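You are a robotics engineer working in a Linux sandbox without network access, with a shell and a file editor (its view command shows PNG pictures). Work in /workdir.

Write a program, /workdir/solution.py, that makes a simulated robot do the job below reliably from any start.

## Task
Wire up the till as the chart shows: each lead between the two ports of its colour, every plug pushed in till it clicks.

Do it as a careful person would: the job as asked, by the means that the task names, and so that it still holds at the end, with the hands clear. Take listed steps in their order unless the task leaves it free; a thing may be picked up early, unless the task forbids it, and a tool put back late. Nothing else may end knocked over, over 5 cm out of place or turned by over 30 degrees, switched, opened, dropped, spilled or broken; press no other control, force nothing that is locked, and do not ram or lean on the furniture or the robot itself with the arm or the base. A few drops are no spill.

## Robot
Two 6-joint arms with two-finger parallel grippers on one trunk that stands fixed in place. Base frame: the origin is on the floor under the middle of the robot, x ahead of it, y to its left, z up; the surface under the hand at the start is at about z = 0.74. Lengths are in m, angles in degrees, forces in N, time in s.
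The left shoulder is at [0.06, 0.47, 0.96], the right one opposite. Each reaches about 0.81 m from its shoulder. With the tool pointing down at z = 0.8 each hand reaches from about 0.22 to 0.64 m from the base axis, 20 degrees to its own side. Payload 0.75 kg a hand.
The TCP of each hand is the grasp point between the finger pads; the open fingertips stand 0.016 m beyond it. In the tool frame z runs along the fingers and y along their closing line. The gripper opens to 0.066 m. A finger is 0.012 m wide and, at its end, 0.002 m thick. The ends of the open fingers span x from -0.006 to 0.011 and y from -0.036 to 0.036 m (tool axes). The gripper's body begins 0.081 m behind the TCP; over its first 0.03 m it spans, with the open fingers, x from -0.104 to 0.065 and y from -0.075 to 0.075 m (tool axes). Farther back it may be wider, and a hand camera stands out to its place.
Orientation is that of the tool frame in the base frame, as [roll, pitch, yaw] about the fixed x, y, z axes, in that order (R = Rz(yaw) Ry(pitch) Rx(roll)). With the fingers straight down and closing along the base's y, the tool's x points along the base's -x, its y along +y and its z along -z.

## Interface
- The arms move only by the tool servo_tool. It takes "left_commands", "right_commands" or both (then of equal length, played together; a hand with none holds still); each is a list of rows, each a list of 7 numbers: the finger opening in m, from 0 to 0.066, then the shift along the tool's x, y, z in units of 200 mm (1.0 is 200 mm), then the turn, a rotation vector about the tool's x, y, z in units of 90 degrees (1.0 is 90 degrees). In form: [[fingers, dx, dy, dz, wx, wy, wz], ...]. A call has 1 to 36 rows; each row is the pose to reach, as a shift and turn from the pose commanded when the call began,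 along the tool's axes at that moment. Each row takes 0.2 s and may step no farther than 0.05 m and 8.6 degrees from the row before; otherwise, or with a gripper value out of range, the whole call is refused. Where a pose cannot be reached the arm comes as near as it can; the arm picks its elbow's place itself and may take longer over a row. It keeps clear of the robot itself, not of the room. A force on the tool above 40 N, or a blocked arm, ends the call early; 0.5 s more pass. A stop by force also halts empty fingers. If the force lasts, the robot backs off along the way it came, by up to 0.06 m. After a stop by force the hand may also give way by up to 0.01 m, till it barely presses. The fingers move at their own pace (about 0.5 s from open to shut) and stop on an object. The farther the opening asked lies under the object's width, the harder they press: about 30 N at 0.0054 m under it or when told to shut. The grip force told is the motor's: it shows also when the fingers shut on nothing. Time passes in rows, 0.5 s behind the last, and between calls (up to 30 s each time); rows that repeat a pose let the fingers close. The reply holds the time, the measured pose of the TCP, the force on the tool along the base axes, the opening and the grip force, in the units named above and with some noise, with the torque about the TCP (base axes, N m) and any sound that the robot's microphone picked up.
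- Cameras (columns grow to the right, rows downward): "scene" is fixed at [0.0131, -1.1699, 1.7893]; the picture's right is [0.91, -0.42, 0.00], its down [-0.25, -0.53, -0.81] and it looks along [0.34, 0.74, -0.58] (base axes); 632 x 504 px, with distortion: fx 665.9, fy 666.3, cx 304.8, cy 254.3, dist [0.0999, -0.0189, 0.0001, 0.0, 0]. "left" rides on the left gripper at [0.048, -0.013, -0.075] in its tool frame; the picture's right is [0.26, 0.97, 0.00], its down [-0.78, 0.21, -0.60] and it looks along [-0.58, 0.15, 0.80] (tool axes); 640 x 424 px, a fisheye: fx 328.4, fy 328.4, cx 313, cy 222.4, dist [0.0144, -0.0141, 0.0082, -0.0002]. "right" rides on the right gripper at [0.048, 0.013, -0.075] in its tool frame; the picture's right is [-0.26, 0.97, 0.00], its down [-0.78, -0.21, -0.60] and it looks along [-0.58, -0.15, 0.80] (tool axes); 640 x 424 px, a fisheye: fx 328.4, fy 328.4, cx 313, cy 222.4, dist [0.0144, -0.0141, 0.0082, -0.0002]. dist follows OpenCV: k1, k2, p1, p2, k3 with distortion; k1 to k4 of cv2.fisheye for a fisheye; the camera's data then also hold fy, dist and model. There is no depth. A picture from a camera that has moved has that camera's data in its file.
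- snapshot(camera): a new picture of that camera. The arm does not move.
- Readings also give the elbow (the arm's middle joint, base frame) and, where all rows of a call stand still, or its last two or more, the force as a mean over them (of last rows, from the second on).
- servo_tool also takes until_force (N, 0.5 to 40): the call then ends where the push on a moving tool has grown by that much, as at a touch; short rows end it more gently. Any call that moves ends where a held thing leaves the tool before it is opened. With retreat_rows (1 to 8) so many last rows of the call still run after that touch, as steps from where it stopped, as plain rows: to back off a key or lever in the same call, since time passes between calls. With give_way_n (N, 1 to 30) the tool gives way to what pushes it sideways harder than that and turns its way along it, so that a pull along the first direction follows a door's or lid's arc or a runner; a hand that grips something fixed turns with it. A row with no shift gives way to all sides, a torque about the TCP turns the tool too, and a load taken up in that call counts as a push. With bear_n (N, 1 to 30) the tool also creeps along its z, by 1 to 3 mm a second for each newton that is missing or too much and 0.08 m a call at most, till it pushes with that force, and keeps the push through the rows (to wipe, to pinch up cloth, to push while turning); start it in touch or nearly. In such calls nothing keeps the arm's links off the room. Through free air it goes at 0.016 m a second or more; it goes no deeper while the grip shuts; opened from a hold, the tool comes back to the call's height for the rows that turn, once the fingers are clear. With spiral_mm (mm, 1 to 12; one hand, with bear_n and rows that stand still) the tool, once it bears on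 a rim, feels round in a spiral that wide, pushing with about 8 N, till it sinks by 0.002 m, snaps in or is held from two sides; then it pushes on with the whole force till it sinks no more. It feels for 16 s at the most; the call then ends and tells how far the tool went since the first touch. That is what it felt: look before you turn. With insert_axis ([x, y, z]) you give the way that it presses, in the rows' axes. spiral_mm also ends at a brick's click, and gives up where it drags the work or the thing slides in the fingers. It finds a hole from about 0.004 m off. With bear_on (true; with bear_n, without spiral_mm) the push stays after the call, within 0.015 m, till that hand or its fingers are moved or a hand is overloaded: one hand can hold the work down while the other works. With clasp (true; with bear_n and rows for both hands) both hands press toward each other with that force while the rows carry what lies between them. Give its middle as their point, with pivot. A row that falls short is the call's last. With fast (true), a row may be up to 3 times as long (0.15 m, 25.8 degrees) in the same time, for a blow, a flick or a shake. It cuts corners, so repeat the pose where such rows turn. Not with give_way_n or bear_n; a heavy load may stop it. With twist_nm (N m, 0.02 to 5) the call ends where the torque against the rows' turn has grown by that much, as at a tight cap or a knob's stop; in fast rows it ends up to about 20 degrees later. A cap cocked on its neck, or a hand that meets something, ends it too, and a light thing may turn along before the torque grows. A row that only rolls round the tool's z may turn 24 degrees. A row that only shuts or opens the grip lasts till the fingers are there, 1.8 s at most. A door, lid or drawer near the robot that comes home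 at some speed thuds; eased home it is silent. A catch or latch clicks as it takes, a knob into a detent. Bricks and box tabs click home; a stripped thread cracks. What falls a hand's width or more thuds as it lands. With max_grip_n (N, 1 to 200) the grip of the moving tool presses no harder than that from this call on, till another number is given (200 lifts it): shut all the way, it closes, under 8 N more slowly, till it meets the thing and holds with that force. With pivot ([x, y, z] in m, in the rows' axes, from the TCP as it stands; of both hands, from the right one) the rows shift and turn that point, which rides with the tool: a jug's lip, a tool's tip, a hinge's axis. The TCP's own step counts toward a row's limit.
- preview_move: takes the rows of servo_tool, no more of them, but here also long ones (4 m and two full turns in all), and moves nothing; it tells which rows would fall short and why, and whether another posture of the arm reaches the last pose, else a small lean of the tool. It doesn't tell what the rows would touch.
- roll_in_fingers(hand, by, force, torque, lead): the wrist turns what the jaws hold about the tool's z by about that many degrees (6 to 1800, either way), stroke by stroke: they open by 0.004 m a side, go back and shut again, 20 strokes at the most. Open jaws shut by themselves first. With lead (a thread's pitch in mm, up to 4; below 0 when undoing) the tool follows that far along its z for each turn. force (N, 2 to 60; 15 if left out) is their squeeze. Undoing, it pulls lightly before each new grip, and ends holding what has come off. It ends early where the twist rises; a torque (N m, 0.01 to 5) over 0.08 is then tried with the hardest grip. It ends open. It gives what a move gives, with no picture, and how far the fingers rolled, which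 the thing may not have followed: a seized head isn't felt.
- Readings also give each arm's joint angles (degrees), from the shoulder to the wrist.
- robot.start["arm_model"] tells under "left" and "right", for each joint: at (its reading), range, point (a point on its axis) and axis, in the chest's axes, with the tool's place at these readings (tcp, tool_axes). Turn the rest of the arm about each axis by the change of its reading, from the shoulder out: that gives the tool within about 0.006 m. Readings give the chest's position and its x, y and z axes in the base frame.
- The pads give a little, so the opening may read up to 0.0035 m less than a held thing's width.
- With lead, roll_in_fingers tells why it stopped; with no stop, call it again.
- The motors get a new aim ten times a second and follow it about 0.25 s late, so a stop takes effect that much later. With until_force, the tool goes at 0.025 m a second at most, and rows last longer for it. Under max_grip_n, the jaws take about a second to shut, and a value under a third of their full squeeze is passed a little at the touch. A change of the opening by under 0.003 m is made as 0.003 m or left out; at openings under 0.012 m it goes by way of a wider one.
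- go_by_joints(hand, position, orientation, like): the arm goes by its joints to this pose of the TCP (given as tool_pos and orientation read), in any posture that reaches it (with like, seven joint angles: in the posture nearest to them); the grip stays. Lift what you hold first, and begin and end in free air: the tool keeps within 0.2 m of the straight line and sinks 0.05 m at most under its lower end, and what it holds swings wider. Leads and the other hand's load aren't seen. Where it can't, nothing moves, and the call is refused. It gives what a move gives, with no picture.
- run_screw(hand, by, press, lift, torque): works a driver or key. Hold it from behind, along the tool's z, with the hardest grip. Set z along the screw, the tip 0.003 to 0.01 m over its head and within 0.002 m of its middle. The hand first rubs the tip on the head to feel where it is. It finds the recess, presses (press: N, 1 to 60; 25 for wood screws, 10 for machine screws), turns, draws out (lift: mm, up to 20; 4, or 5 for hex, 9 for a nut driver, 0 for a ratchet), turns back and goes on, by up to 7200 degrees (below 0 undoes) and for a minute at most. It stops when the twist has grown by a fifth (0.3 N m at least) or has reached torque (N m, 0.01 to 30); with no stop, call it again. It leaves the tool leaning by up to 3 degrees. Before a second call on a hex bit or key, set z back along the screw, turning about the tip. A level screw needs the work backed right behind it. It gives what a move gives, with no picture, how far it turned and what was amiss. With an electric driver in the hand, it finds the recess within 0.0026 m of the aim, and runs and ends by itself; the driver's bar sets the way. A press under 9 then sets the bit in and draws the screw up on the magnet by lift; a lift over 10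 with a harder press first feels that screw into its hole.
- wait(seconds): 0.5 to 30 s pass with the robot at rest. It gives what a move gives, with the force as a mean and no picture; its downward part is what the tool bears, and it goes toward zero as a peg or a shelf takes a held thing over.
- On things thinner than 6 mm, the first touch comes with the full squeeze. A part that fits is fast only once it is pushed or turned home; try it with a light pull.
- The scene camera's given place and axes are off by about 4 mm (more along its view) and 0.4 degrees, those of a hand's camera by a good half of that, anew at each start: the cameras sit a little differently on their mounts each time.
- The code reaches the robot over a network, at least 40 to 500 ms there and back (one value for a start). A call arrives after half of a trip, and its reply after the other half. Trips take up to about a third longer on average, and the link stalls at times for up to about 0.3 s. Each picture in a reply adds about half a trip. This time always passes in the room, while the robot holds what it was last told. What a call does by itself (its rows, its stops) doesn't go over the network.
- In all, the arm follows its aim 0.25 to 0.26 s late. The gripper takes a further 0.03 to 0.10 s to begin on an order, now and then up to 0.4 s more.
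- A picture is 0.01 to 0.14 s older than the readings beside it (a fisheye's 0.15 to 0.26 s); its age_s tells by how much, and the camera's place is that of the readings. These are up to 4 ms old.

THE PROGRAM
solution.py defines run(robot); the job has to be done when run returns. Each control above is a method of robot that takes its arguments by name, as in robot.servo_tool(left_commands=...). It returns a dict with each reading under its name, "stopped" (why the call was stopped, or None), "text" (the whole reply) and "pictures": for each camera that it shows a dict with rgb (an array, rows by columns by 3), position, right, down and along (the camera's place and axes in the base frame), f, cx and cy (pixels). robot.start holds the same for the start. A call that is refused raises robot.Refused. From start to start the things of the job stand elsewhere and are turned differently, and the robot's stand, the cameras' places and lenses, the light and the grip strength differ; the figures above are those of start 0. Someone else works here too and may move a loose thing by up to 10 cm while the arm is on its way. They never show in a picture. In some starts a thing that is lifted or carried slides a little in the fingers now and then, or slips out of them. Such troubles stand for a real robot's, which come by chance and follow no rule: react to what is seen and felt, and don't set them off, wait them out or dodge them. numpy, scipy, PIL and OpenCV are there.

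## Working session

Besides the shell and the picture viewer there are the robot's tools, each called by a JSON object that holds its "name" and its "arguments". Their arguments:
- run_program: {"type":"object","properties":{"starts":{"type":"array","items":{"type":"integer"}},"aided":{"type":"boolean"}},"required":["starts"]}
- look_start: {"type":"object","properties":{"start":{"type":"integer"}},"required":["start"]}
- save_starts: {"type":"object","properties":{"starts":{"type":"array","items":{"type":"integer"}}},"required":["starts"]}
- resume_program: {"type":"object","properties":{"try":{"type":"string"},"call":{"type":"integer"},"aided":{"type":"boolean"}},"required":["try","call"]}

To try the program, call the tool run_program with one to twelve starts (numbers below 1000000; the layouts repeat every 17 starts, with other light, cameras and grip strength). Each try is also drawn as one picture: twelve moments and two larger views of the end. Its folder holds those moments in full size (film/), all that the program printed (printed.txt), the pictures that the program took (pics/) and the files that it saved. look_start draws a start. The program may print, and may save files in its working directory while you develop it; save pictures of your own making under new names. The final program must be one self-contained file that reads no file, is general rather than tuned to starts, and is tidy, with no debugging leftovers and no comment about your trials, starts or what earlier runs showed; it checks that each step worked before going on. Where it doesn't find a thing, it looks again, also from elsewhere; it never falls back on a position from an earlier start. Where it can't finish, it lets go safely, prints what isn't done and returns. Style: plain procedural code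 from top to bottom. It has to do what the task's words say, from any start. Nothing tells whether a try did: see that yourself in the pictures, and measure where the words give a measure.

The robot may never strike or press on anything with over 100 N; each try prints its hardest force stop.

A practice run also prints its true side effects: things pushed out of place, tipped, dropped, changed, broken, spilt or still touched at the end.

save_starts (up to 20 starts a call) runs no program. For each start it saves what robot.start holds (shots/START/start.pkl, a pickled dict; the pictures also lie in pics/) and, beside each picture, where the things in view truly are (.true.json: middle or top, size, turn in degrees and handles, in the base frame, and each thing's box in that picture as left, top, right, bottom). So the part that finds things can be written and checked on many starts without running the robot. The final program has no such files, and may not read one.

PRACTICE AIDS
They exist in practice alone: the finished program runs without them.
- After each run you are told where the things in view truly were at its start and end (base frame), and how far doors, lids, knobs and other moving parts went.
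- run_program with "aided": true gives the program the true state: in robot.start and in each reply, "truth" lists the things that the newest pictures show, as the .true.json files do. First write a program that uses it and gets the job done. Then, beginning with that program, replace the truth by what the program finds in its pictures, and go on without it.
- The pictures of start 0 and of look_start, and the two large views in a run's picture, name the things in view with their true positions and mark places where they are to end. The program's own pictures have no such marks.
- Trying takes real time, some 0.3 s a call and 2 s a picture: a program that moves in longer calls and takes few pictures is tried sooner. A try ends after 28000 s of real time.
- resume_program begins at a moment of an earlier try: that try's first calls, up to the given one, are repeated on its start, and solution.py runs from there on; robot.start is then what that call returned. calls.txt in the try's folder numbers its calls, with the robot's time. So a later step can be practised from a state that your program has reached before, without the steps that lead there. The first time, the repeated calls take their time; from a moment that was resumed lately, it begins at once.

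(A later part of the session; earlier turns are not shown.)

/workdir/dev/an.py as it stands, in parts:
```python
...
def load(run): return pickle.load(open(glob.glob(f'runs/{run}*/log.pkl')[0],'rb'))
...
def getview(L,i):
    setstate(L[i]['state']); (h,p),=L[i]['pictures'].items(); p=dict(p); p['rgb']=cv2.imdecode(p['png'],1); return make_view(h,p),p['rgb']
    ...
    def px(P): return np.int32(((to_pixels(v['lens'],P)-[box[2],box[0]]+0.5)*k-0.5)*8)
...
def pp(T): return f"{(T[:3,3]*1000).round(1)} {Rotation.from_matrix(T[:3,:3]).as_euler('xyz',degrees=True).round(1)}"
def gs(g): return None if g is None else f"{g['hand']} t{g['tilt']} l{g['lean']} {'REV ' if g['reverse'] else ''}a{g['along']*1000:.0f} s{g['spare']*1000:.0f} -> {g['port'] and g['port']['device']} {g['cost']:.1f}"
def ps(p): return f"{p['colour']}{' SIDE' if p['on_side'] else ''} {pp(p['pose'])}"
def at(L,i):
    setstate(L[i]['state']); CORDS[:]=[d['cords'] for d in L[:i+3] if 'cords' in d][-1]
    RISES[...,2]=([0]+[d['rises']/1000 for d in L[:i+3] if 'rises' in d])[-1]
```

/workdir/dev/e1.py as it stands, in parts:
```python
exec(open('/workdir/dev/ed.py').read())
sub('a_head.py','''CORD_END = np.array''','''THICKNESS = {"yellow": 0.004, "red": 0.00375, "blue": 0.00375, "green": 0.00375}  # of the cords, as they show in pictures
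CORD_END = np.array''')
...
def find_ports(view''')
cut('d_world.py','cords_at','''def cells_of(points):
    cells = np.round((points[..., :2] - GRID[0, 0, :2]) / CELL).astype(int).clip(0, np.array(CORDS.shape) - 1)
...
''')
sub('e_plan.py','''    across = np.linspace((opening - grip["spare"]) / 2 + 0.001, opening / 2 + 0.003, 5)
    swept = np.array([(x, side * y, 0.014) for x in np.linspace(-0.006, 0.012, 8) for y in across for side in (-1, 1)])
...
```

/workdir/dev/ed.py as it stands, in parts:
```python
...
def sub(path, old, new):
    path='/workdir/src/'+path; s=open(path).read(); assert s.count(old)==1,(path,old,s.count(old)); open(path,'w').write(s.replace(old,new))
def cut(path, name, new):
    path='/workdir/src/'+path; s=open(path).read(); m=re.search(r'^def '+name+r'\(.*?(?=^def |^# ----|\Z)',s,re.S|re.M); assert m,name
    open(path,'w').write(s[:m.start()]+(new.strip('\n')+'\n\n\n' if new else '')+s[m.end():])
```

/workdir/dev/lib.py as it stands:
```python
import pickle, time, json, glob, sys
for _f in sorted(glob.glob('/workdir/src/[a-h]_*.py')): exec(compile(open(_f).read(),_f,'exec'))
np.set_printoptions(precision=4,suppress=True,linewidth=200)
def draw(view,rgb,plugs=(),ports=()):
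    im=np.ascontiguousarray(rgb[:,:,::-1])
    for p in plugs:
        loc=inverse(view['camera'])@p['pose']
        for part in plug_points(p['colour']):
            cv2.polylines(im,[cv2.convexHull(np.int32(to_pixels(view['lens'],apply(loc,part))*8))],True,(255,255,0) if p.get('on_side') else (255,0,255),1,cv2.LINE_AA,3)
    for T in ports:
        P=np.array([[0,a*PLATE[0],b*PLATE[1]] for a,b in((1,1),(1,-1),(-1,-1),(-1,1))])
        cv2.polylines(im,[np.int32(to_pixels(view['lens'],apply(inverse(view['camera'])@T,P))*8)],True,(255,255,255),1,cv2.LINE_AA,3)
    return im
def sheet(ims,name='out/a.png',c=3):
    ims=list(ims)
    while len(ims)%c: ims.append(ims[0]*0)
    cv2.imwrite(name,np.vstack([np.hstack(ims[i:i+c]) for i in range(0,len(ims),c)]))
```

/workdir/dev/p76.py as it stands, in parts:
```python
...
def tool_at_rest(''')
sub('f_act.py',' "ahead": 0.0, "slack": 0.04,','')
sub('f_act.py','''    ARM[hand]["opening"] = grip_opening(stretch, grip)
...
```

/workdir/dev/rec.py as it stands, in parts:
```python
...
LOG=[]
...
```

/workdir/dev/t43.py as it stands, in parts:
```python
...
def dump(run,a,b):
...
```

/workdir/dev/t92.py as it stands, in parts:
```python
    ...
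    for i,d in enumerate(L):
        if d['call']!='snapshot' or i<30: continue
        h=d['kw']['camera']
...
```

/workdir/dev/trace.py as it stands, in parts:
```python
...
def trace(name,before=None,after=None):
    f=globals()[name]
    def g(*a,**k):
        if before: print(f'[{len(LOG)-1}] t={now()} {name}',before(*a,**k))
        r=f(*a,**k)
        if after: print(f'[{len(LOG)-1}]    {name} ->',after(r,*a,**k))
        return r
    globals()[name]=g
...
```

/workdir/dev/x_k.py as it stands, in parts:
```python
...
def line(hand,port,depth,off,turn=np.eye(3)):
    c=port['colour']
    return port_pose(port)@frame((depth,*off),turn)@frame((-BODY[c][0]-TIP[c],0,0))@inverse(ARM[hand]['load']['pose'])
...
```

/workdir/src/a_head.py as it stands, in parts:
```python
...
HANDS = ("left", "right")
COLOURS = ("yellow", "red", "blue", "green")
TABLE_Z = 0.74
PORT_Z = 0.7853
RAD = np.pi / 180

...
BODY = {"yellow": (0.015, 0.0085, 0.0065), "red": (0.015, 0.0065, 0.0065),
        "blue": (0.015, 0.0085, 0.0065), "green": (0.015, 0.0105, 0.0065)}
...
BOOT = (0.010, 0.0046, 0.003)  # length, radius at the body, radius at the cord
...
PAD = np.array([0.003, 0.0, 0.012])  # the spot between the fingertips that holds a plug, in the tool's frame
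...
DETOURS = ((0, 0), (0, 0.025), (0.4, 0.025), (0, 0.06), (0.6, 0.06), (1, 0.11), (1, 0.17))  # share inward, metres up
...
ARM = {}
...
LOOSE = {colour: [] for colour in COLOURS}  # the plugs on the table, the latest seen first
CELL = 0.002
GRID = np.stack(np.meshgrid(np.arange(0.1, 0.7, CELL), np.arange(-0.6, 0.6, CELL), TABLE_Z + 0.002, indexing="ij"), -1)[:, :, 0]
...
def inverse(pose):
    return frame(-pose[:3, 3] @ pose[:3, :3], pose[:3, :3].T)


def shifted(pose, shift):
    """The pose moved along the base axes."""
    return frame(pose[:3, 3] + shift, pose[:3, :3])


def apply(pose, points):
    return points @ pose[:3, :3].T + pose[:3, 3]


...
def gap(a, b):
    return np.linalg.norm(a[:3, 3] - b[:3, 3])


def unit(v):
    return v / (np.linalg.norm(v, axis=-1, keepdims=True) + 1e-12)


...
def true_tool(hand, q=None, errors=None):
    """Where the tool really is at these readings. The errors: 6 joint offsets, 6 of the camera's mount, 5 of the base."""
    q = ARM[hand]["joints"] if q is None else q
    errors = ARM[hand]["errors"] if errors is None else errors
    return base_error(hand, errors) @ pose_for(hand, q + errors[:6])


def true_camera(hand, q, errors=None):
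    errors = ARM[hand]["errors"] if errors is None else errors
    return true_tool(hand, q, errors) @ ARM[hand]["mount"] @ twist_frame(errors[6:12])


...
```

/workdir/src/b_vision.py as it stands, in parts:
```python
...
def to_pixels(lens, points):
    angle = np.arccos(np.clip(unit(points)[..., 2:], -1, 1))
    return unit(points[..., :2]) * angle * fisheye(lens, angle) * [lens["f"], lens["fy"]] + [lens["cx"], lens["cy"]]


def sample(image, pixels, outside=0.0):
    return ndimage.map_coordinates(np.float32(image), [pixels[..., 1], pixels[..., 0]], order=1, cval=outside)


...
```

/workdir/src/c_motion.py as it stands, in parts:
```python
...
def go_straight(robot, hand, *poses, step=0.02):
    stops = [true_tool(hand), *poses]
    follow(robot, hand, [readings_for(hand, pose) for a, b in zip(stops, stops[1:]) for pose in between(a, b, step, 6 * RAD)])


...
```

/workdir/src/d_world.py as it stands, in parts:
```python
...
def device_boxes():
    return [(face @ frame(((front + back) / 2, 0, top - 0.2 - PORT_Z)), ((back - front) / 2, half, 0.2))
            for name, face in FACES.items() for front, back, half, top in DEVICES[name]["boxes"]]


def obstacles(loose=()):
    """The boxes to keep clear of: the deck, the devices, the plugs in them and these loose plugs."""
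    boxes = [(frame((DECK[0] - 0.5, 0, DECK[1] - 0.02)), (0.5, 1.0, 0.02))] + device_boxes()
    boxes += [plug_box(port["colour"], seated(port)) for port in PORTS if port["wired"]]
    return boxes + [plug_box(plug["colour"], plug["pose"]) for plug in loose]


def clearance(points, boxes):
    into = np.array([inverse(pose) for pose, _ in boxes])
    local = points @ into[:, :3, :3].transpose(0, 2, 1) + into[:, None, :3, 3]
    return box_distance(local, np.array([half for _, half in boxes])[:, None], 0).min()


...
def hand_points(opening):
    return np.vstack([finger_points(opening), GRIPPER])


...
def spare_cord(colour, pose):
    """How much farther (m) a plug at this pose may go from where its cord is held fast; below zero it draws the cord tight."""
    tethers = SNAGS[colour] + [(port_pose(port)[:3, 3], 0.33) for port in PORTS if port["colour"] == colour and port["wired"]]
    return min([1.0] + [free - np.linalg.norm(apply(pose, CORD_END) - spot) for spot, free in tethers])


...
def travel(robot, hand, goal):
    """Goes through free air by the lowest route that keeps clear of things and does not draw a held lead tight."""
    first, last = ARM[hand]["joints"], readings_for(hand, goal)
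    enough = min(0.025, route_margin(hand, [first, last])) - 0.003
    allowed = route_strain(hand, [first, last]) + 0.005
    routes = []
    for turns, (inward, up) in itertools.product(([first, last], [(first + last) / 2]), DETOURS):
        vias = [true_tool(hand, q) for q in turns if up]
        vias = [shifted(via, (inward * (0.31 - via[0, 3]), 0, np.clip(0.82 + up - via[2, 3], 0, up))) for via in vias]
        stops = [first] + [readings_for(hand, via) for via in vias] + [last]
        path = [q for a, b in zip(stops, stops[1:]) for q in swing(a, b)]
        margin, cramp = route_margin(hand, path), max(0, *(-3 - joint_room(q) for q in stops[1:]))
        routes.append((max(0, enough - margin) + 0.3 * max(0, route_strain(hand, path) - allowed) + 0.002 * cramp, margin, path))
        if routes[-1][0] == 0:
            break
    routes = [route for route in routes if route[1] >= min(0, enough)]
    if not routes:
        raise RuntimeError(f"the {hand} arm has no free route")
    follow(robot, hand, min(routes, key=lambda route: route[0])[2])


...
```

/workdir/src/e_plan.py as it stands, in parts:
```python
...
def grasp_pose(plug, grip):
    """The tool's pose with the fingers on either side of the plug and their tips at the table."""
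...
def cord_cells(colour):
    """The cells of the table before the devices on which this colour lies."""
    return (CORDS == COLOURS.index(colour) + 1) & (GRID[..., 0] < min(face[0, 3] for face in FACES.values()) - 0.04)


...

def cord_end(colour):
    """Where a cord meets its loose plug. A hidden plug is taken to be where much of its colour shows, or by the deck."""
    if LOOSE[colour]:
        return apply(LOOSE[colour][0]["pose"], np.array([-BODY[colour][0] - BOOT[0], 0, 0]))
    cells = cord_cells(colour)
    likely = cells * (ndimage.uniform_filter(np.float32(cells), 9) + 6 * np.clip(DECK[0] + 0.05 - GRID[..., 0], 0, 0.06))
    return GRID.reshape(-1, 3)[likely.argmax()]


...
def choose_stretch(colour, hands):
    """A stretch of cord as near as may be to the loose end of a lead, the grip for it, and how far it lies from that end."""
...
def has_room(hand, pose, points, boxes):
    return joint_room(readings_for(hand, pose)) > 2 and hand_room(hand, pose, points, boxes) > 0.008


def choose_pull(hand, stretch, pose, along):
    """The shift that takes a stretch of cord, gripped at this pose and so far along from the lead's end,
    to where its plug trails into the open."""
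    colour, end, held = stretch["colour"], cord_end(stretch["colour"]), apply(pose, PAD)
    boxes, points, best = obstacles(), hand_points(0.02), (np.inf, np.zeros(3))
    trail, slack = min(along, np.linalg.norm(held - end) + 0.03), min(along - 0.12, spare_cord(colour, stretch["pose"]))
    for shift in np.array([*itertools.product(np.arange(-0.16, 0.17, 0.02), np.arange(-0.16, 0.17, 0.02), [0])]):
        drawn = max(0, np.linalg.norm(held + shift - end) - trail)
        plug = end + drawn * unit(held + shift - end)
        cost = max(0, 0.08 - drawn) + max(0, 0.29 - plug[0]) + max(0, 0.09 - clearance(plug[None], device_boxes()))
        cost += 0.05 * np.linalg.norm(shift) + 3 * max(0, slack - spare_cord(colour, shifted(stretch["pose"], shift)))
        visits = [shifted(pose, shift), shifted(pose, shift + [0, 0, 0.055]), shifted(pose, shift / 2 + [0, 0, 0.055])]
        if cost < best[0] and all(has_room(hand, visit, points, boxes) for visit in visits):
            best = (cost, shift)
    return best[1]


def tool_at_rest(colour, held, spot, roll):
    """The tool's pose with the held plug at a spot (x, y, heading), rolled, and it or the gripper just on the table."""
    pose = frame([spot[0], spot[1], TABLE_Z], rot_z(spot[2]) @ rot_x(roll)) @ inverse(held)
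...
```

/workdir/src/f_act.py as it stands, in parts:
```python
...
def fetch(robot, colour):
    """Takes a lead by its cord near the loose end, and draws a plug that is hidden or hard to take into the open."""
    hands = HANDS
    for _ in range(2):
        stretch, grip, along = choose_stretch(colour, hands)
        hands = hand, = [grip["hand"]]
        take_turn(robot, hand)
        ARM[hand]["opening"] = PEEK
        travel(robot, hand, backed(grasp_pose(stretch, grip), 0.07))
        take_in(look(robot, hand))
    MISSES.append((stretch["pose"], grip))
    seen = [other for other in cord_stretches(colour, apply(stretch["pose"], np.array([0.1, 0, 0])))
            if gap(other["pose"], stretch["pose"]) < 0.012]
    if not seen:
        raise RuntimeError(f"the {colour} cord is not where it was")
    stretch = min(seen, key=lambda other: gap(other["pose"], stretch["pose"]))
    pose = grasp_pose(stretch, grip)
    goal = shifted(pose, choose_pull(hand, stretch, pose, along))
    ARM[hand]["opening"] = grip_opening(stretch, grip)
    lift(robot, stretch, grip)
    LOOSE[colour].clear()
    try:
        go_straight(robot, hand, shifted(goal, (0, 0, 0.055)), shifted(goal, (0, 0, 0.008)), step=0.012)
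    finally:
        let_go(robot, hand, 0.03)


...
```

View /workdir/out/a.png

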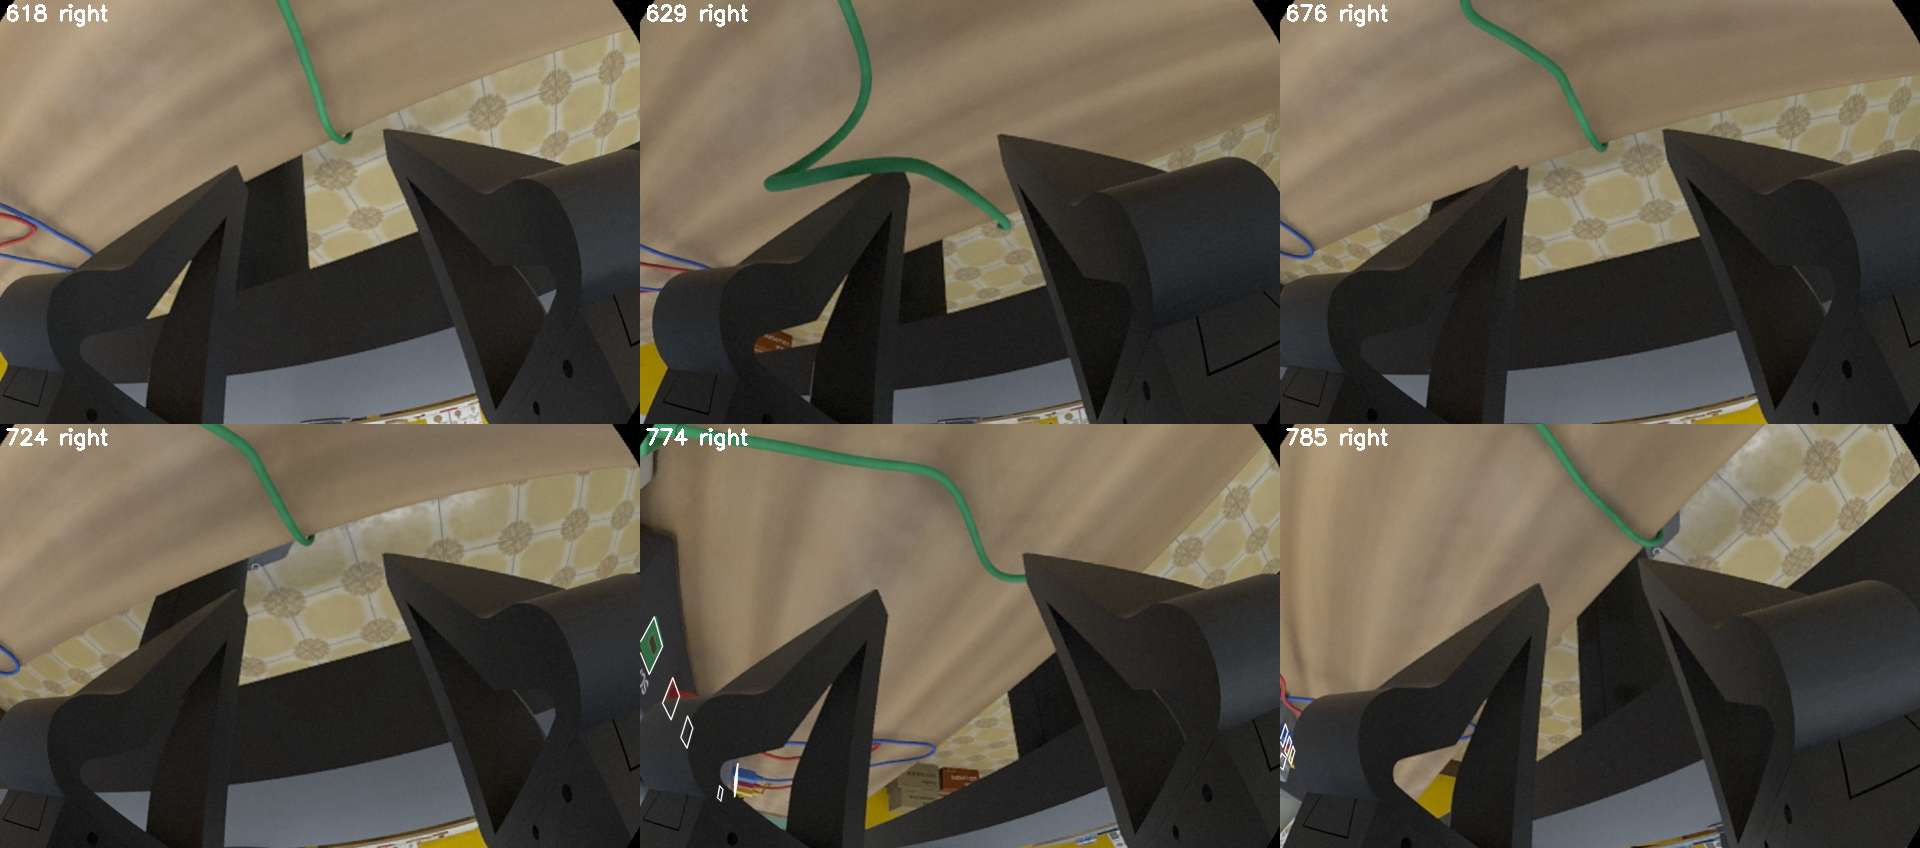

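```bash
cd /workdir; cat > /tmp/e2.py <<'E'
exec(open('/workdir/dev/ed.py').read())
cut('e_plan.py','cord_end','''def cord_end(colour):
    """Where a cord meets its loose plug. A hidden plug is sought over the table's edge, or else where much of its colour shows."""
    if LOOSE[colour]:
        return apply(LOOSE[colour][0]["pose"], np.array([-BODY[colour][0] - BOOT[0], 0, 0]))
    cells = cord_cells(colour)
    crowd = cells * ndimage.uniform_filter(np.float32(cells), 9)
    return GRID.reshape(-1, 3)[(crowd + (crowd > 0.1) * (abs(GRID[..., 0] - TABLE_EDGE - 0.01) < 0.015)).argmax()]
''')
cut('e_plan.py','choose_pull','''def choose_pull(hand, stretch, pose, along):
    """The tool's way with a stretch of cord, gripped at this pose and so far along from the lead's end, to where its plug
    trails into the open. For a plug that hangs over the table's edge, the way is long and high."""
    colour, end, held = stretch["colour"], cord_end(stretch["colour"]), apply(pose, PAD)
    unseen = 0.0 if LOOSE[colour] else 0.17
    hanging = unseen * (end[0] < TABLE_EDGE + 0.03)
    up = np.array([0, 0, 0.055 + 0.6 * hanging])
    boxes, points, best = obstacles(), hand_points(0.02), (np.inf, [pose])
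    trail, slack = min(along, np.linalg.norm(held - end) + 0.03), min(along + unseen - 0.12, spare_cord(colour, stretch["pose"]))
    for shift in np.array([*itertools.product(np.arange(-0.2, 0.21, 0.02), np.arange(-0.2, 0.21, 0.02), [0])]):
        drawn = max(0, np.linalg.norm(held + shift - end) - trail)
        plug = end + drawn * unit(held + shift - end)
        cost = max(0, 0.08 + hanging - drawn) + max(0, 0.29 + hanging - plug[0]) + max(0, 0.09 - clearance(plug[None], device_boxes()))
        cost += 0.05 * np.linalg.norm(shift) + 3 * max(0, slack - spare_cord(colour, shifted(stretch["pose"], shift + up)))
        way = [shifted(pose, step) for step in (shift / 2 + up / 2 + [0, 0, 0.027], shift + up, shift)]
        if cost < best[0] and all(has_room(hand, stop, points, boxes) for stop in way):
            best = (cost, way)
    return best[1]
''')
sub('f_act.py','''    pose = grasp_pose(stretch, grip)
    goal = shifted(pose, choose_pull(hand, stretch, pose, along))
''','''    *way, goal = choose_pull(hand, stretch, grasp_pose(stretch, grip), along)
''')
sub('f_act.py','go_straight(robot, hand, shifted(goal, (0, 0, 0.055)), shifted(goal, (0, 0, 0.008)), step=0.012)','go_straight(robot, hand, *way, shifted(goal, (0, 0, 0.008)), step=0.012)')
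sub('a_head.py','TABLE_Z = 0.74\n','TABLE_Z = 0.74\nTABLE_EDGE = 0.18  # its x on the robot\'s side\n')
sub('d_world.py','''    """Goes through free air by the lowest route that keeps clear of things and does not draw a held lead tight."""
''','''    """Goes through free air by the lowest route that keeps clear of things and does not draw a held lead tight.
    An empty hand that has far to go rises first, clear of cords that stand up."""
''')
sub('d_world.py','''    routes = []
    for turns, (inward, up) in itertools.product(([first, last], [(first + last) / 2]), DETOURS):
''','''    low = 0 if ARM[hand]["load"] or gap(true_tool(hand), goal) < 0.08 else 3
    routes = []
    for turns, (inward, up) in itertools.product(([first, last], [(first + last) / 2]), DETOURS[low:] + DETOURS[:low]):
''')
E
python /tmp/e2.py; sed -i "s/^trace('choose_pull'.*/trace('choose_pull',None,lambda x,h,s,p,a:f'{[(w[:3,3]*1000).round() for w in x]} from {pp(p)}')/" dev/q.py
cat >> dev/q.py <<'E'
_so=slide_out
def slide_out(robot,hand,plug):
    a=true_tool(hand); x=_so(robot,hand,plug)
    if gap(a,x)>0.001: print(f'[{len(LOG)-1}]    SLID OUT {gap(a,x):.3f}')
    return x
trace('choose_hold',None,lambda x,h:x is not None and pp(x))
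E
cat > dev/t93.py <<'E'
exec(open('dev/an.py').read())
for arg in sys.argv[1:]:
    run,i=arg.split('@'); L=load(run); i=int(i); at(L,i); c='green'
    print(arg,'end',cord_end(c),LOOSE[c])
    s,g,al=choose_stretch(c,HANDS); print(ps(s),gs(g),al)
    print([(w[:3,3]*1000).round() for w in choose_pull(g['hand'],s,grasp_pose(s,g),al)])
E
python dev/t93.py 080_start33@613 080_start33@616 080_start33@673 080_start33@676 080_start33@724 080_start33@772; grep -n "restore" -r dev/*.py | head
```

```text
080_start33@613 end [ 0.242 -0.248  0.742] []
green [ 251.6 -241.6  745.5] [  0.    0.  159.1] right t15 l0 a-22 s14 -> None 5.3 0.03754535702576289
[array([ 312., -270.,  811.]), array([ 352., -290.,  812.]), array([ 352., -290.,  757.])]
080_start33@616 end [ 0.242 -0.246  0.742] []
green [ 251.3 -236.1  745.5] [  0.    0.  166.3] right t15 l0 a-22 s14 -> None 5.3 0.03388475722381023
[array([ 313., -221.,  811.]), array([ 353., -201.,  812.]), array([ 353., -201.,  757.])]
080_start33@673 end [ 0.238 -0.272  0.742] []
green [ 249.2 -281.   745.5] [  0.    0.  176.7] right t15 l0 a-22 s14 -> None 5.3 0.04050091745921314
[array([ 311., -302.,  811.]), array([ 351., -322.,  812.]), array([ 351., -322.,  757.])]
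080_start33@676 end [ 0.322 -0.268  0.742] []
green [ 351.  -273.8  745.5] [ 0.  0. 37.] right t10 l0 a-22 s14 -> None 5.4 0.03688196635259629
[array([ 374., -317.,  811.]), array([ 414., -347.,  811.]), array([ 414., -347.,  756.])]
080_start33@724 end [ 0.306 -0.28   0.742] []
green [ 333.8 -292.7  745.5] [0.  0.  6.8] right t10 l0 a-22 s8 -> None 5.9 0.021963726146452964
[array([ 353., -315.,  811.]), array([ 393., -335.,  811.]), array([ 393., -335.,  756.])]
080_start33@772 end [ 0.316 -0.276  0.742] []
green [ 350.8 -248.3  745.5] [  0.    0.  133.6] right t15 l0 a-22 s14 -> None 5.3 0.06585072932636803
[array([ 376., -204.,  811.]), array([ 386., -144.,  812.]), array([ 386., -144.,  757.])]
dev/e10.py:2:    restore('/workdir/runs/013_start0',249); hand='left'; arm=ARM[hand]
dev/e11.py:2:    restore('/workdir/runs/013_start0',147); hand='right'; arm=ARM[hand]
dev/e12.py:2:    restore('/workdir/runs/013_start0',249); hand='left'; arm=ARM[hand]
dev/e13.py:2:    restore('/workdir/runs/013_start0',41); hand='right'; arm=ARM[hand]
dev/e16.py:2:    restore('/workdir/runs/013_start0',26)
dev/e17.py:21:    restore('/workdir/runs/013_start0',249)
dev/e18.py:2:    restore('/workdir/runs/013_start0',249)
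dev/e19.py:2:    restore('/workdir/runs/013_start0',249)
dev/e20.py:2:    restore('/workdir/runs/013_start0',249)
dev/e21.py:2:    restore('/workdir/runs/013_start0',249)
```

```bash
cd /workdir; cat > dev/t94.py <<'E'
# top view of the table from the survey pictures (wood mask and colours)
exec(open('dev/an.py').read())
ims=[]
for run in sys.argv[1:]:
    L=load(run); S=L[28]['state']; acc=np.zeros(GRID.shape[:2]+(3,)); best=np.full(GRID.shape[:2],9.)
    for i in range(27):
        if L[i]['call']!='snapshot': continue
        v,rgb=getview(L,i); h=v['hand']; C=true_camera(h,v['joints'],S['ARM'][h]['errors'])
        loc=apply(inverse(C),GRID); px=to_pixels(v['lens'],loc); d=np.linalg.norm(loc,axis=-1)
        col=np.stack([sample(rgb[...,k],px) for k in range(3)],-1); ok=(col.max(-1)>70)&(d<best)&(px[...,1]<260)|(col.max(-1)>70)&(d+0.2<best)
        acc[ok]=col[ok]; best[ok]=(d+0.2*(px[...,1]>=260))[ok]
    im=np.ascontiguousarray(np.uint8(acc)[::-1,::-1,::-1])
    for x in (0.18,0.24,0.3): cv2.line(im,(0,int((0.7-x)/CELL)),(600,int((0.7-x)/CELL)),(255,255,255),1)
    cv2.putText(im,run,(5,20),0,0.6,(255,255,255),2); ims.append(im)
sheet(ims,c=3)
E
python dev/t94.py 080_start33 080_start34 079_start37 079_start39 074_start35 074_start38 074_start44 073_start19 073_start30
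```

```text
(no output)
```

View /workdir/out/a.png

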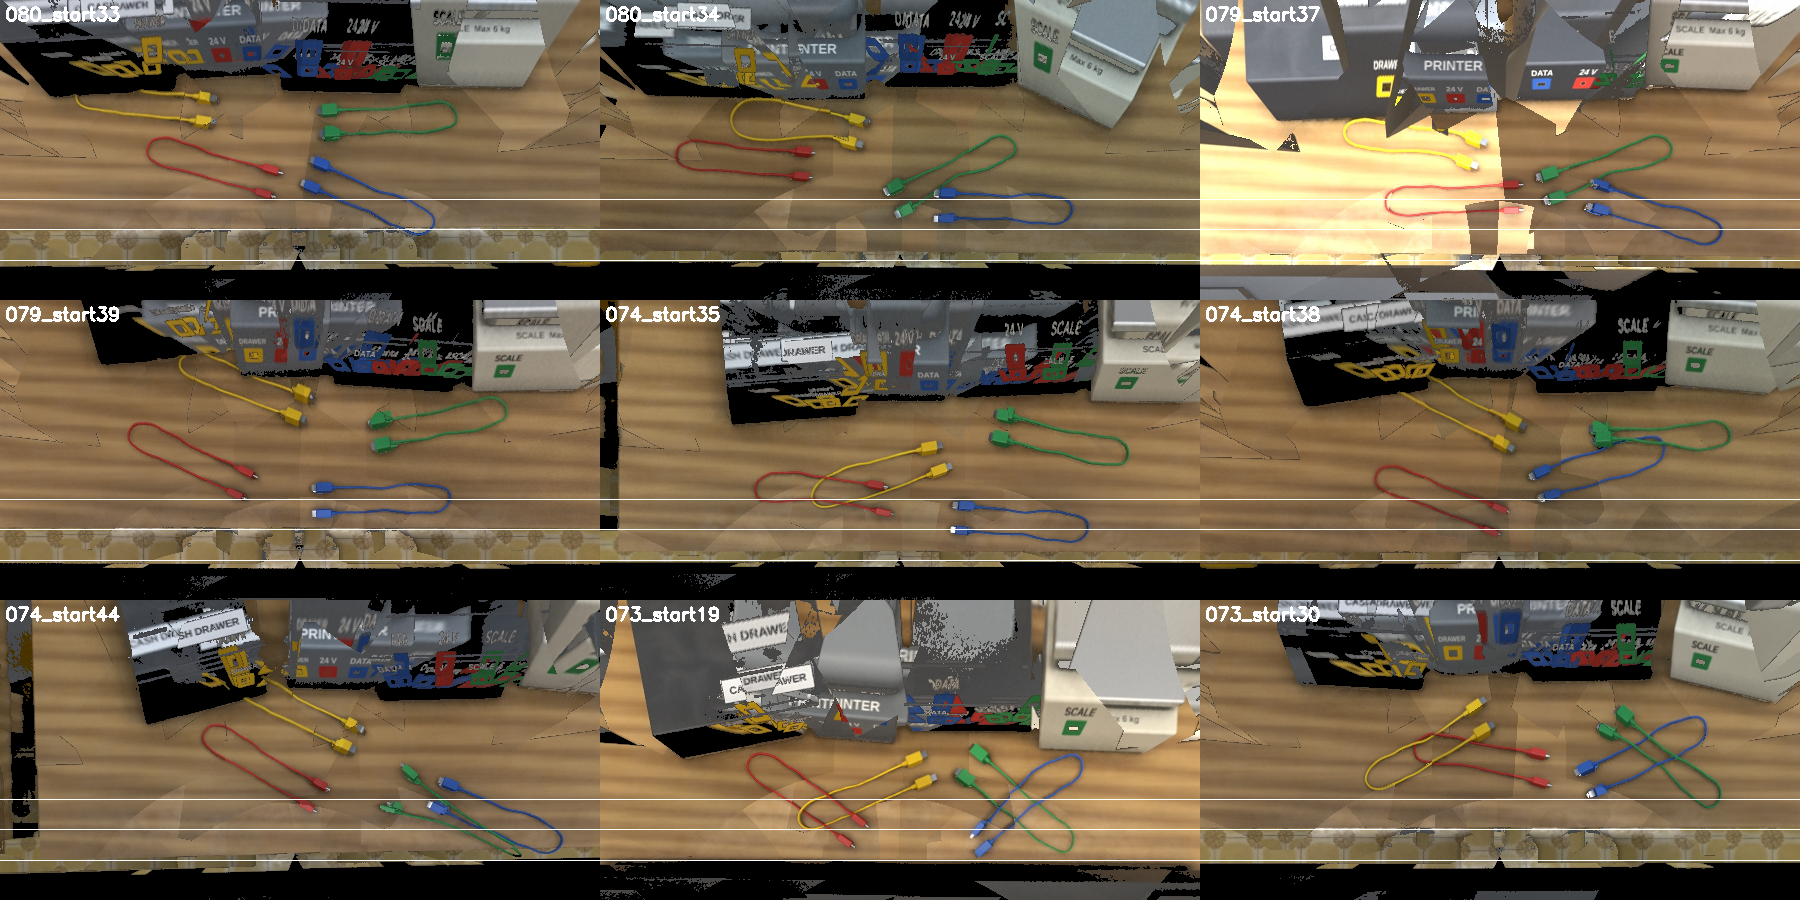

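```bash
cd /workdir; cat > dev/t95.py <<'E'
exec(open('dev/an.py').read())
import os
seen=set()
for d in sorted(glob.glob('runs/0*/log.pkl'))[::-1]:
    st=d.split('/')[1].split('start')[1]
    if st in seen: continue
    calls=open(os.path.dirname(d)+'/calls.txt').read()
    try: L=pickle.load(open(d,'rb'))
    except Exception: continue
    if len(L)<30 or sum(x['call']=='snapshot' for x in L[:27])!=12 or 'state' not in L[28] or 'png' not in list(L[2]['pictures'].values() or [{'png':0}])[0]: continue
    seen.add(st); S=L[28]['state']; wood=0; lit=0
    G=GRID[30:110,150:450]
    try:
      for i in range(27):
        if L[i]['call']!='snapshot': continue
        v,rgb=getview(L,i); h=v['hand']; C=true_camera(h,v['joints'],S['ARM'][h]['errors'])
        px=to_pixels(v['lens'],apply(inverse(C),G))
        b=sample(v['value'],px)>0.25
        wood=wood+(sample(v['wood'],px)*b).sum(1); lit=lit+b.sum(1)
    except Exception as e: print(d,e); continue
    s=wood/np.maximum(lit,1)
    print(d[5:16],int(st)%17,' '.join('%2d'%min(99,100*x) for x in s[::2][:30]),'|',int(lit[10]),int(lit[40]),flush=True)
print(' '*13,' '.join('%2d'%(1000*x%100) for x in G[::2,0,0][:30]))
E
python dev/t95.py
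```

```text
080_start34 0  0 42 54 70 82 85 84 87 87 98 99 99 99 99 99 99 99 99 99 99 99 99 99 87 79 70 79 88 89 92 | 644 1627
080_start33 16 57 82 85 85 90 92 93 93 92 89 93 96 96 98 94 84 78 67 60 55 65 95 95 96 96 96 96 96 96 95 | 666 1253
079_start39 5  0 64 78 85 93 90 95 95 94 89 94 94 96 96 93 81 79 69 63 56 57 99 99 99 99 99 92 89 66 59 | 580 1259
079_start37 3 56 54 63 63 69 68 73 71 88 88 89 90 91 89 88 87 86 85 84 84 83 83 82 80 78 79 80 70 64 56 | 866 1698
074_start44 10 87 81 86 86 87 90 90 95 99 99 99 99 99 99 99 99 99 99 99 99 99 99 99 98 97 96 96 95 92 87 | 645 1574
074_start38 4  0 58 64 78 84 88 86 88 89 99 99 99 99 99 99 99 99 96 94 93 92 93 93 96 96 96 96 97 96 92 | 601 1527
074_start35 1  0 71 67 79 86 88 89 86 89 98 99 99 99 99 98 96 94 81 74 85 90 92 96 99 99 99 99 96 88 79 | 570 1518
073_start32 15 78 49 66 77 72 70 78 82 86 78 73 78 79 85 82 71 68 62 56 63 64 69 88 88 82 78 77 70 76 82 | 654 1453
073_start30 13  0 60 76 79 85 89 88 92 87 84 88 92 96 96 89 75 69 62 56 55 57 95 99 99 99 99 99 99 99 99 | 661 1324
073_start27 10 88 82 85 86 87 87 87 95 99 99 99 99 99 99 99 99 99 99 99 99 99 99 99 98 97 96 95 93 90 85 | 667 1559
073_start19 2  0  0 99 99 99 99 97 94 93 93 91 88 88 88 86 86 87 87 87 87 87 85 85 84 85 86 86 88 88 89 | 781 1555
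045_start9/ 9 68 74 85 89 90 89 91 98 99 96 90 90 93 94 84 77 84 89 91 93 99 99 98 96 95 85 83 79 78 83 | 659 1451
045_start7/ 7 58 74 83 89 88 88 90 92 99 99 96 92 94 86 79 83 81 59 64 77 85 92 98 98 97 90 81 86 76 61 | 636 1531
045_start2/ 2 73 74 75 76 83 87 86 85 85 86 84 85 86 86 87 88 89 89 90 90 86 84 85 83 84 86 86 86 87 87 | 929 1484
045_start16 16  0 57 80 85 87 91 89 95 92 90 92 96 97 93 87 79 72 67 58 57 57 91 95 95 96 96 96 96 96 96 | 687 1390
045_start15 15  0 50 71 77 82 81 84 87 92 85 82 86 89 93 89 77 67 63 57 56 56 65 90 89 81 78 78 70 77 82 | 630 1391
045_start14 14  0  0  0  0  0  0  0 23 90 86 78 82 81 98 99 99 94 92 91 89 82 78 74 79 91 91 88 93 86 82 | 0 1454
045_start13 13  0 47 75 79 84 89 91 92 90 83 89 90 95 96 86 73 68 60 58 55 56 96 99 99 99 99 99 99 99 99 | 598 1339
045_start12 12  0 53 69 75 77 85 89 93 90 78 88 85 97 96 89 72 68 60 59 57 59 99 99 99 99 99 99 99 99 98 | 457 1279
045_start11 11 58 66 74 81 86 90 93 95 91 88 88 95 98 89 74 72 63 61 59 59 68 99 99 99 99 99 99 99 99 96 | 527 1335
045_start10 10 83 85 86 84 85 84 88 93 96 99 99 99 99 99 99 99 99 99 99 99 99 99 99 98 98 96 95 94 90 87 | 551 1587
044_start5/ 5  0 65 78 83 89 88 93 92 92 85 93 91 97 96 83 72 66 62 58 56 57 97 99 99 99 99 93 90 68 57 | 582 1362
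044_start4/ 4  0 58 68 77 89 92 88 90 89 97 99 99 99 99 99 99 99 99 95 93 92 92 93 95 96 96 96 97 97 93 | 620 1495
044_start3/ 3 49 62 80 87 90 89 90 90 99 99 99 99 99 99 99 99 99 99 99 99 99 99 98 96 95 96 95 85 73 60 | 661 1511
033_start8/ 8 60 74 79 81 84 86 85 99 99 99 99 99 99 99 99 99 99 99 99 99 99 98 94 93 93 91 88 86 88 89 | 914 1468
033_start6/ 6 79 61 76 80 77 83 86 89 92 87 88 90 92 95 88 79 72 60 60 55 56 85 98 98 98 97 96 97 97 97 | 624 1351
033_start1/ 1  0 99 69 82 86 87 82 88 88 99 99 99 99 99 98 96 94 83 76 86 91 93 96 99 99 99 99 97 87 80 | 591 1482
033_start0/ 0 57 55 68 76 82 83 83 85 87 99 99 99 99 99 99 99 99 99 99 99 99 99 95 84 73 73 86 88 91 92 | 645 1581
              60 64 68 72 76 80 84 88 92 96  0  4  8 12 16 20 24 28 32 36 40 44 48 52 56 60 64 68 72 76
```

```bash
cd /workdir; cat > dev/t96.py <<'E'
# cache the survey views of one run per start
exec(open('dev/an.py').read())
import os
seen={}
for d in sorted(glob.glob('runs/0*/log.pkl'))[::-1]:
    st=d.split('/')[1].split('start')[1]
    if st in seen or int(d[5:8])<33: continue
    try: L=pickle.load(open(d,'rb'))
    except Exception: continue
    if len(L)<30 or sum(x['call']=='snapshot' for x in L[:27])!=12: continue
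    seen[st]=[x for x in L[:29]]
pickle.dump(seen,open('out/surveys.pkl','wb'))
E
python dev/t96.py; cat > dev/t95.py <<'E'
exec(open('dev/an.py').read())
for st,L in sorted(pickle.load(open('out/surveys.pkl','rb')).items(),key=lambda k:int(k[0])%17):
    S=L[28]['state']; wood=0; lit=0
    G=GRID[30:110,150:450]
    for i in range(27):
        if L[i]['call']!='snapshot': continue
        v,rgb=getview(L,i); h=v['hand']; C=true_camera(h,v['joints'],S['ARM'][h]['errors'])
        hue=cv2.cvtColor(cv2.GaussianBlur(np.float32(rgb*ARM[h]['gain']),(0,0),0.7)/255,cv2.COLOR_RGB2HSV)[...,0]
        px=to_pixels(v['lens'],apply(inverse(C),G))
        b=(sample(v['value'],px)>0.2)&(sample(v['value'],px)<0.93)&(sample(v['sat'],px)<0.6)
        wood=wood+(sample(v['wood']&(abs(hue-33)<4),px)*b).sum(1); lit=lit+b.sum(1)
    s=wood/np.maximum(lit,1)
    print('%3s %2d'%(st,int(st)%17),' '.join('%2d'%min(99,100*x) for x in s[::2][:30]),'|',int(lit[10]),int(lit[40]),flush=True)
print(' '*6,' '.join('%2d'%(1000*x%100) for x in G[::2,0,0][:30]))
E
python dev/t95.py
```

```text
 34  0 24  2  4  9  1  1  1  2  2 72 99 99 99 99 99 99 99 99 99 99 99 99 97 87 77 76 80 90 89 92 | 688 1630
  0  0  1 15 22  4  3  3  5  6 35 98 99 99 99 99 99 99 99 99 99 99 99 99 91 83 71 76 87 88 90 92 | 695 1585
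 35  1  7 18  5 13  2  1  1  2  2 50 99 99 99 99 98 96 94 80 76 88 91 92 96 99 99 99 98 96 91 83 | 589 1503
  1  1  0 15  5  3  2  1  0  1  2 42 99 99 99 99 97 95 93 82 77 89 92 93 95 99 99 99 98 96 90 83 | 600 1466
 19  2 66 90 99 99 99 99 97 94 93 92 90 87 89 91 90 88 88 87 85 86 85 79 84 85 87 86 85 87 87 87 | 789 1474
  2  2 58 62 64 67 80 79 72 68 72 74 71 68 68 68 70 70 70 70 68 70 69 68 69 69 71 74 72 74 72 70 | 1029 1276
 37  3 29 28 14  5  5  6  8 24 74 80 81 84 83 80 79 78 76 74 74 73 73 72 70 67 65 66 66 59 51 55 | 562 1035
  3  3  0  2  8  1  1  1  1  2 76 99 99 99 99 99 99 99 99 99 99 99 99 99 98 95 95 95 93 84 63 69 | 681 1530
 38  4  0  9  3  8  2  3  4  4  6 87 99 99 99 99 99 99 99 96 95 95 95 96 96 94 94 95 96 97 95 94 | 628 1470
  4  4  0  1  4  0  0  0  0  0  0 39 99 99 99 99 99 99 99 98 96 95 95 95 97 93 96 95 96 97 97 94 | 664 1446
 39  5  0  5  1  1  1  2  4  5  4  3  2  4  4  8 10 10 10 13  8  3  4 91 99 99 99 99 92 92 70 63 | 589 1305
  5  5  0  3  0  1  1  1  1  2  1  1  1  3  4  5 10  9  9 10  5  3  3 83 99 99 99 99 93 91 70 61 | 600 1409
  6  6  5 18 10  2  1  1  2  5  5  5  3  4  8  9 10 13  9 11 12  6  5 57 98 98 98 97 97 96 97 97 | 648 1353
  7  7 23  4  0  1  1  1  1 44 88 99 92 93 91 84 77 80 74 63 64 80 86 90 96 98 96 89 85 79 73 62 | 649 1482
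  8  8  7  9  2  3  2  2  8 84 99 99 99 99 99 99 99 99 99 99 99 99 99 96 92 93 93 91 91 89 91 91 | 958 1474
  9  9 14 10  4  2  2  3  5 59 98 96 89 89 92 94 83 77 87 91 92 92 99 99 96 95 94 84 81 79 83 87 | 668 1454
 44 10  7  7  1  1  1  0  5 36 60 83 98 99 99 99 99 99 99 99 99 99 99 99 99 98 96 96 95 93 91 86 | 661 1582
 27 10  4  5  0  2  1  0 15 44 62 85 99 99 99 99 99 99 99 99 99 99 99 99 98 97 95 94 94 91 88 85 | 704 1567
 10 10  2 13  5  3  5  1  2 18 50 78 97 99 99 99 99 99 99 99 99 99 99 99 99 98 97 95 94 92 87 85 | 592 1596
 11 11  0  3  0  0  0  1  1  0  0  0  1  1  0  3  4  5  6  3  1  0  5 92 99 99 99 99 99 99 96 96 | 548 1367
 12 12  0  0  0  0  0  0  0  0  0  0  0  0  1  1  3  5  5  7  2  1  2 93 99 99 99 99 99 99 99 95 | 467 1340
 30 13 57  0  1  1  0  0  1  0  1  1  1  2  4  4  6  6  6  7  3  1  1 76 99 99 99 99 99 99 99 99 | 682 1367
 13 13  2 10  2 10  2  3  5  6  4  4  4  6  9  9 14 15 13 13  8  4  4 77 99 99 99 99 99 98 99 99 | 619 1372
 14 14  0  0  0  4  0  8 93 97 94 89 88 75 90 87 99 99 94 93 92 88 88 80 78 77 89 89 91 92 87 84 | 39 1349
 32 15  0 15  6  2  1  2  3  4  3  3  3  3  5  7  8 13 15 16 14 10  6 29 84 79 74 67 62 75 79 78 | 666 1490
 15 15  0  5  1  1  0  0  0  0  0  0  0  0  1  2  2  3  5  4  3  2  3 17 87 87 80 78 71 75 82 85 | 655 1416
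 33 16  6  2  1  0  0  0  0  0  0  0  0  1  2  2  3  4  4  5  4  2 16 92 95 96 96 96 96 96 96 95 | 695 1295
 16 16  0  1  0  0  0  0  0  0  0  0  0  1  2  3  4  3  5  4  2  2  1 71 95 95 96 96 96 96 96 96 | 714 1426
       60 64 68 72 76 80 84 88 92 96  0  4  8 12 16 20 24 28 32 36 40 44 48 52 56 60 64 68 72 76
```

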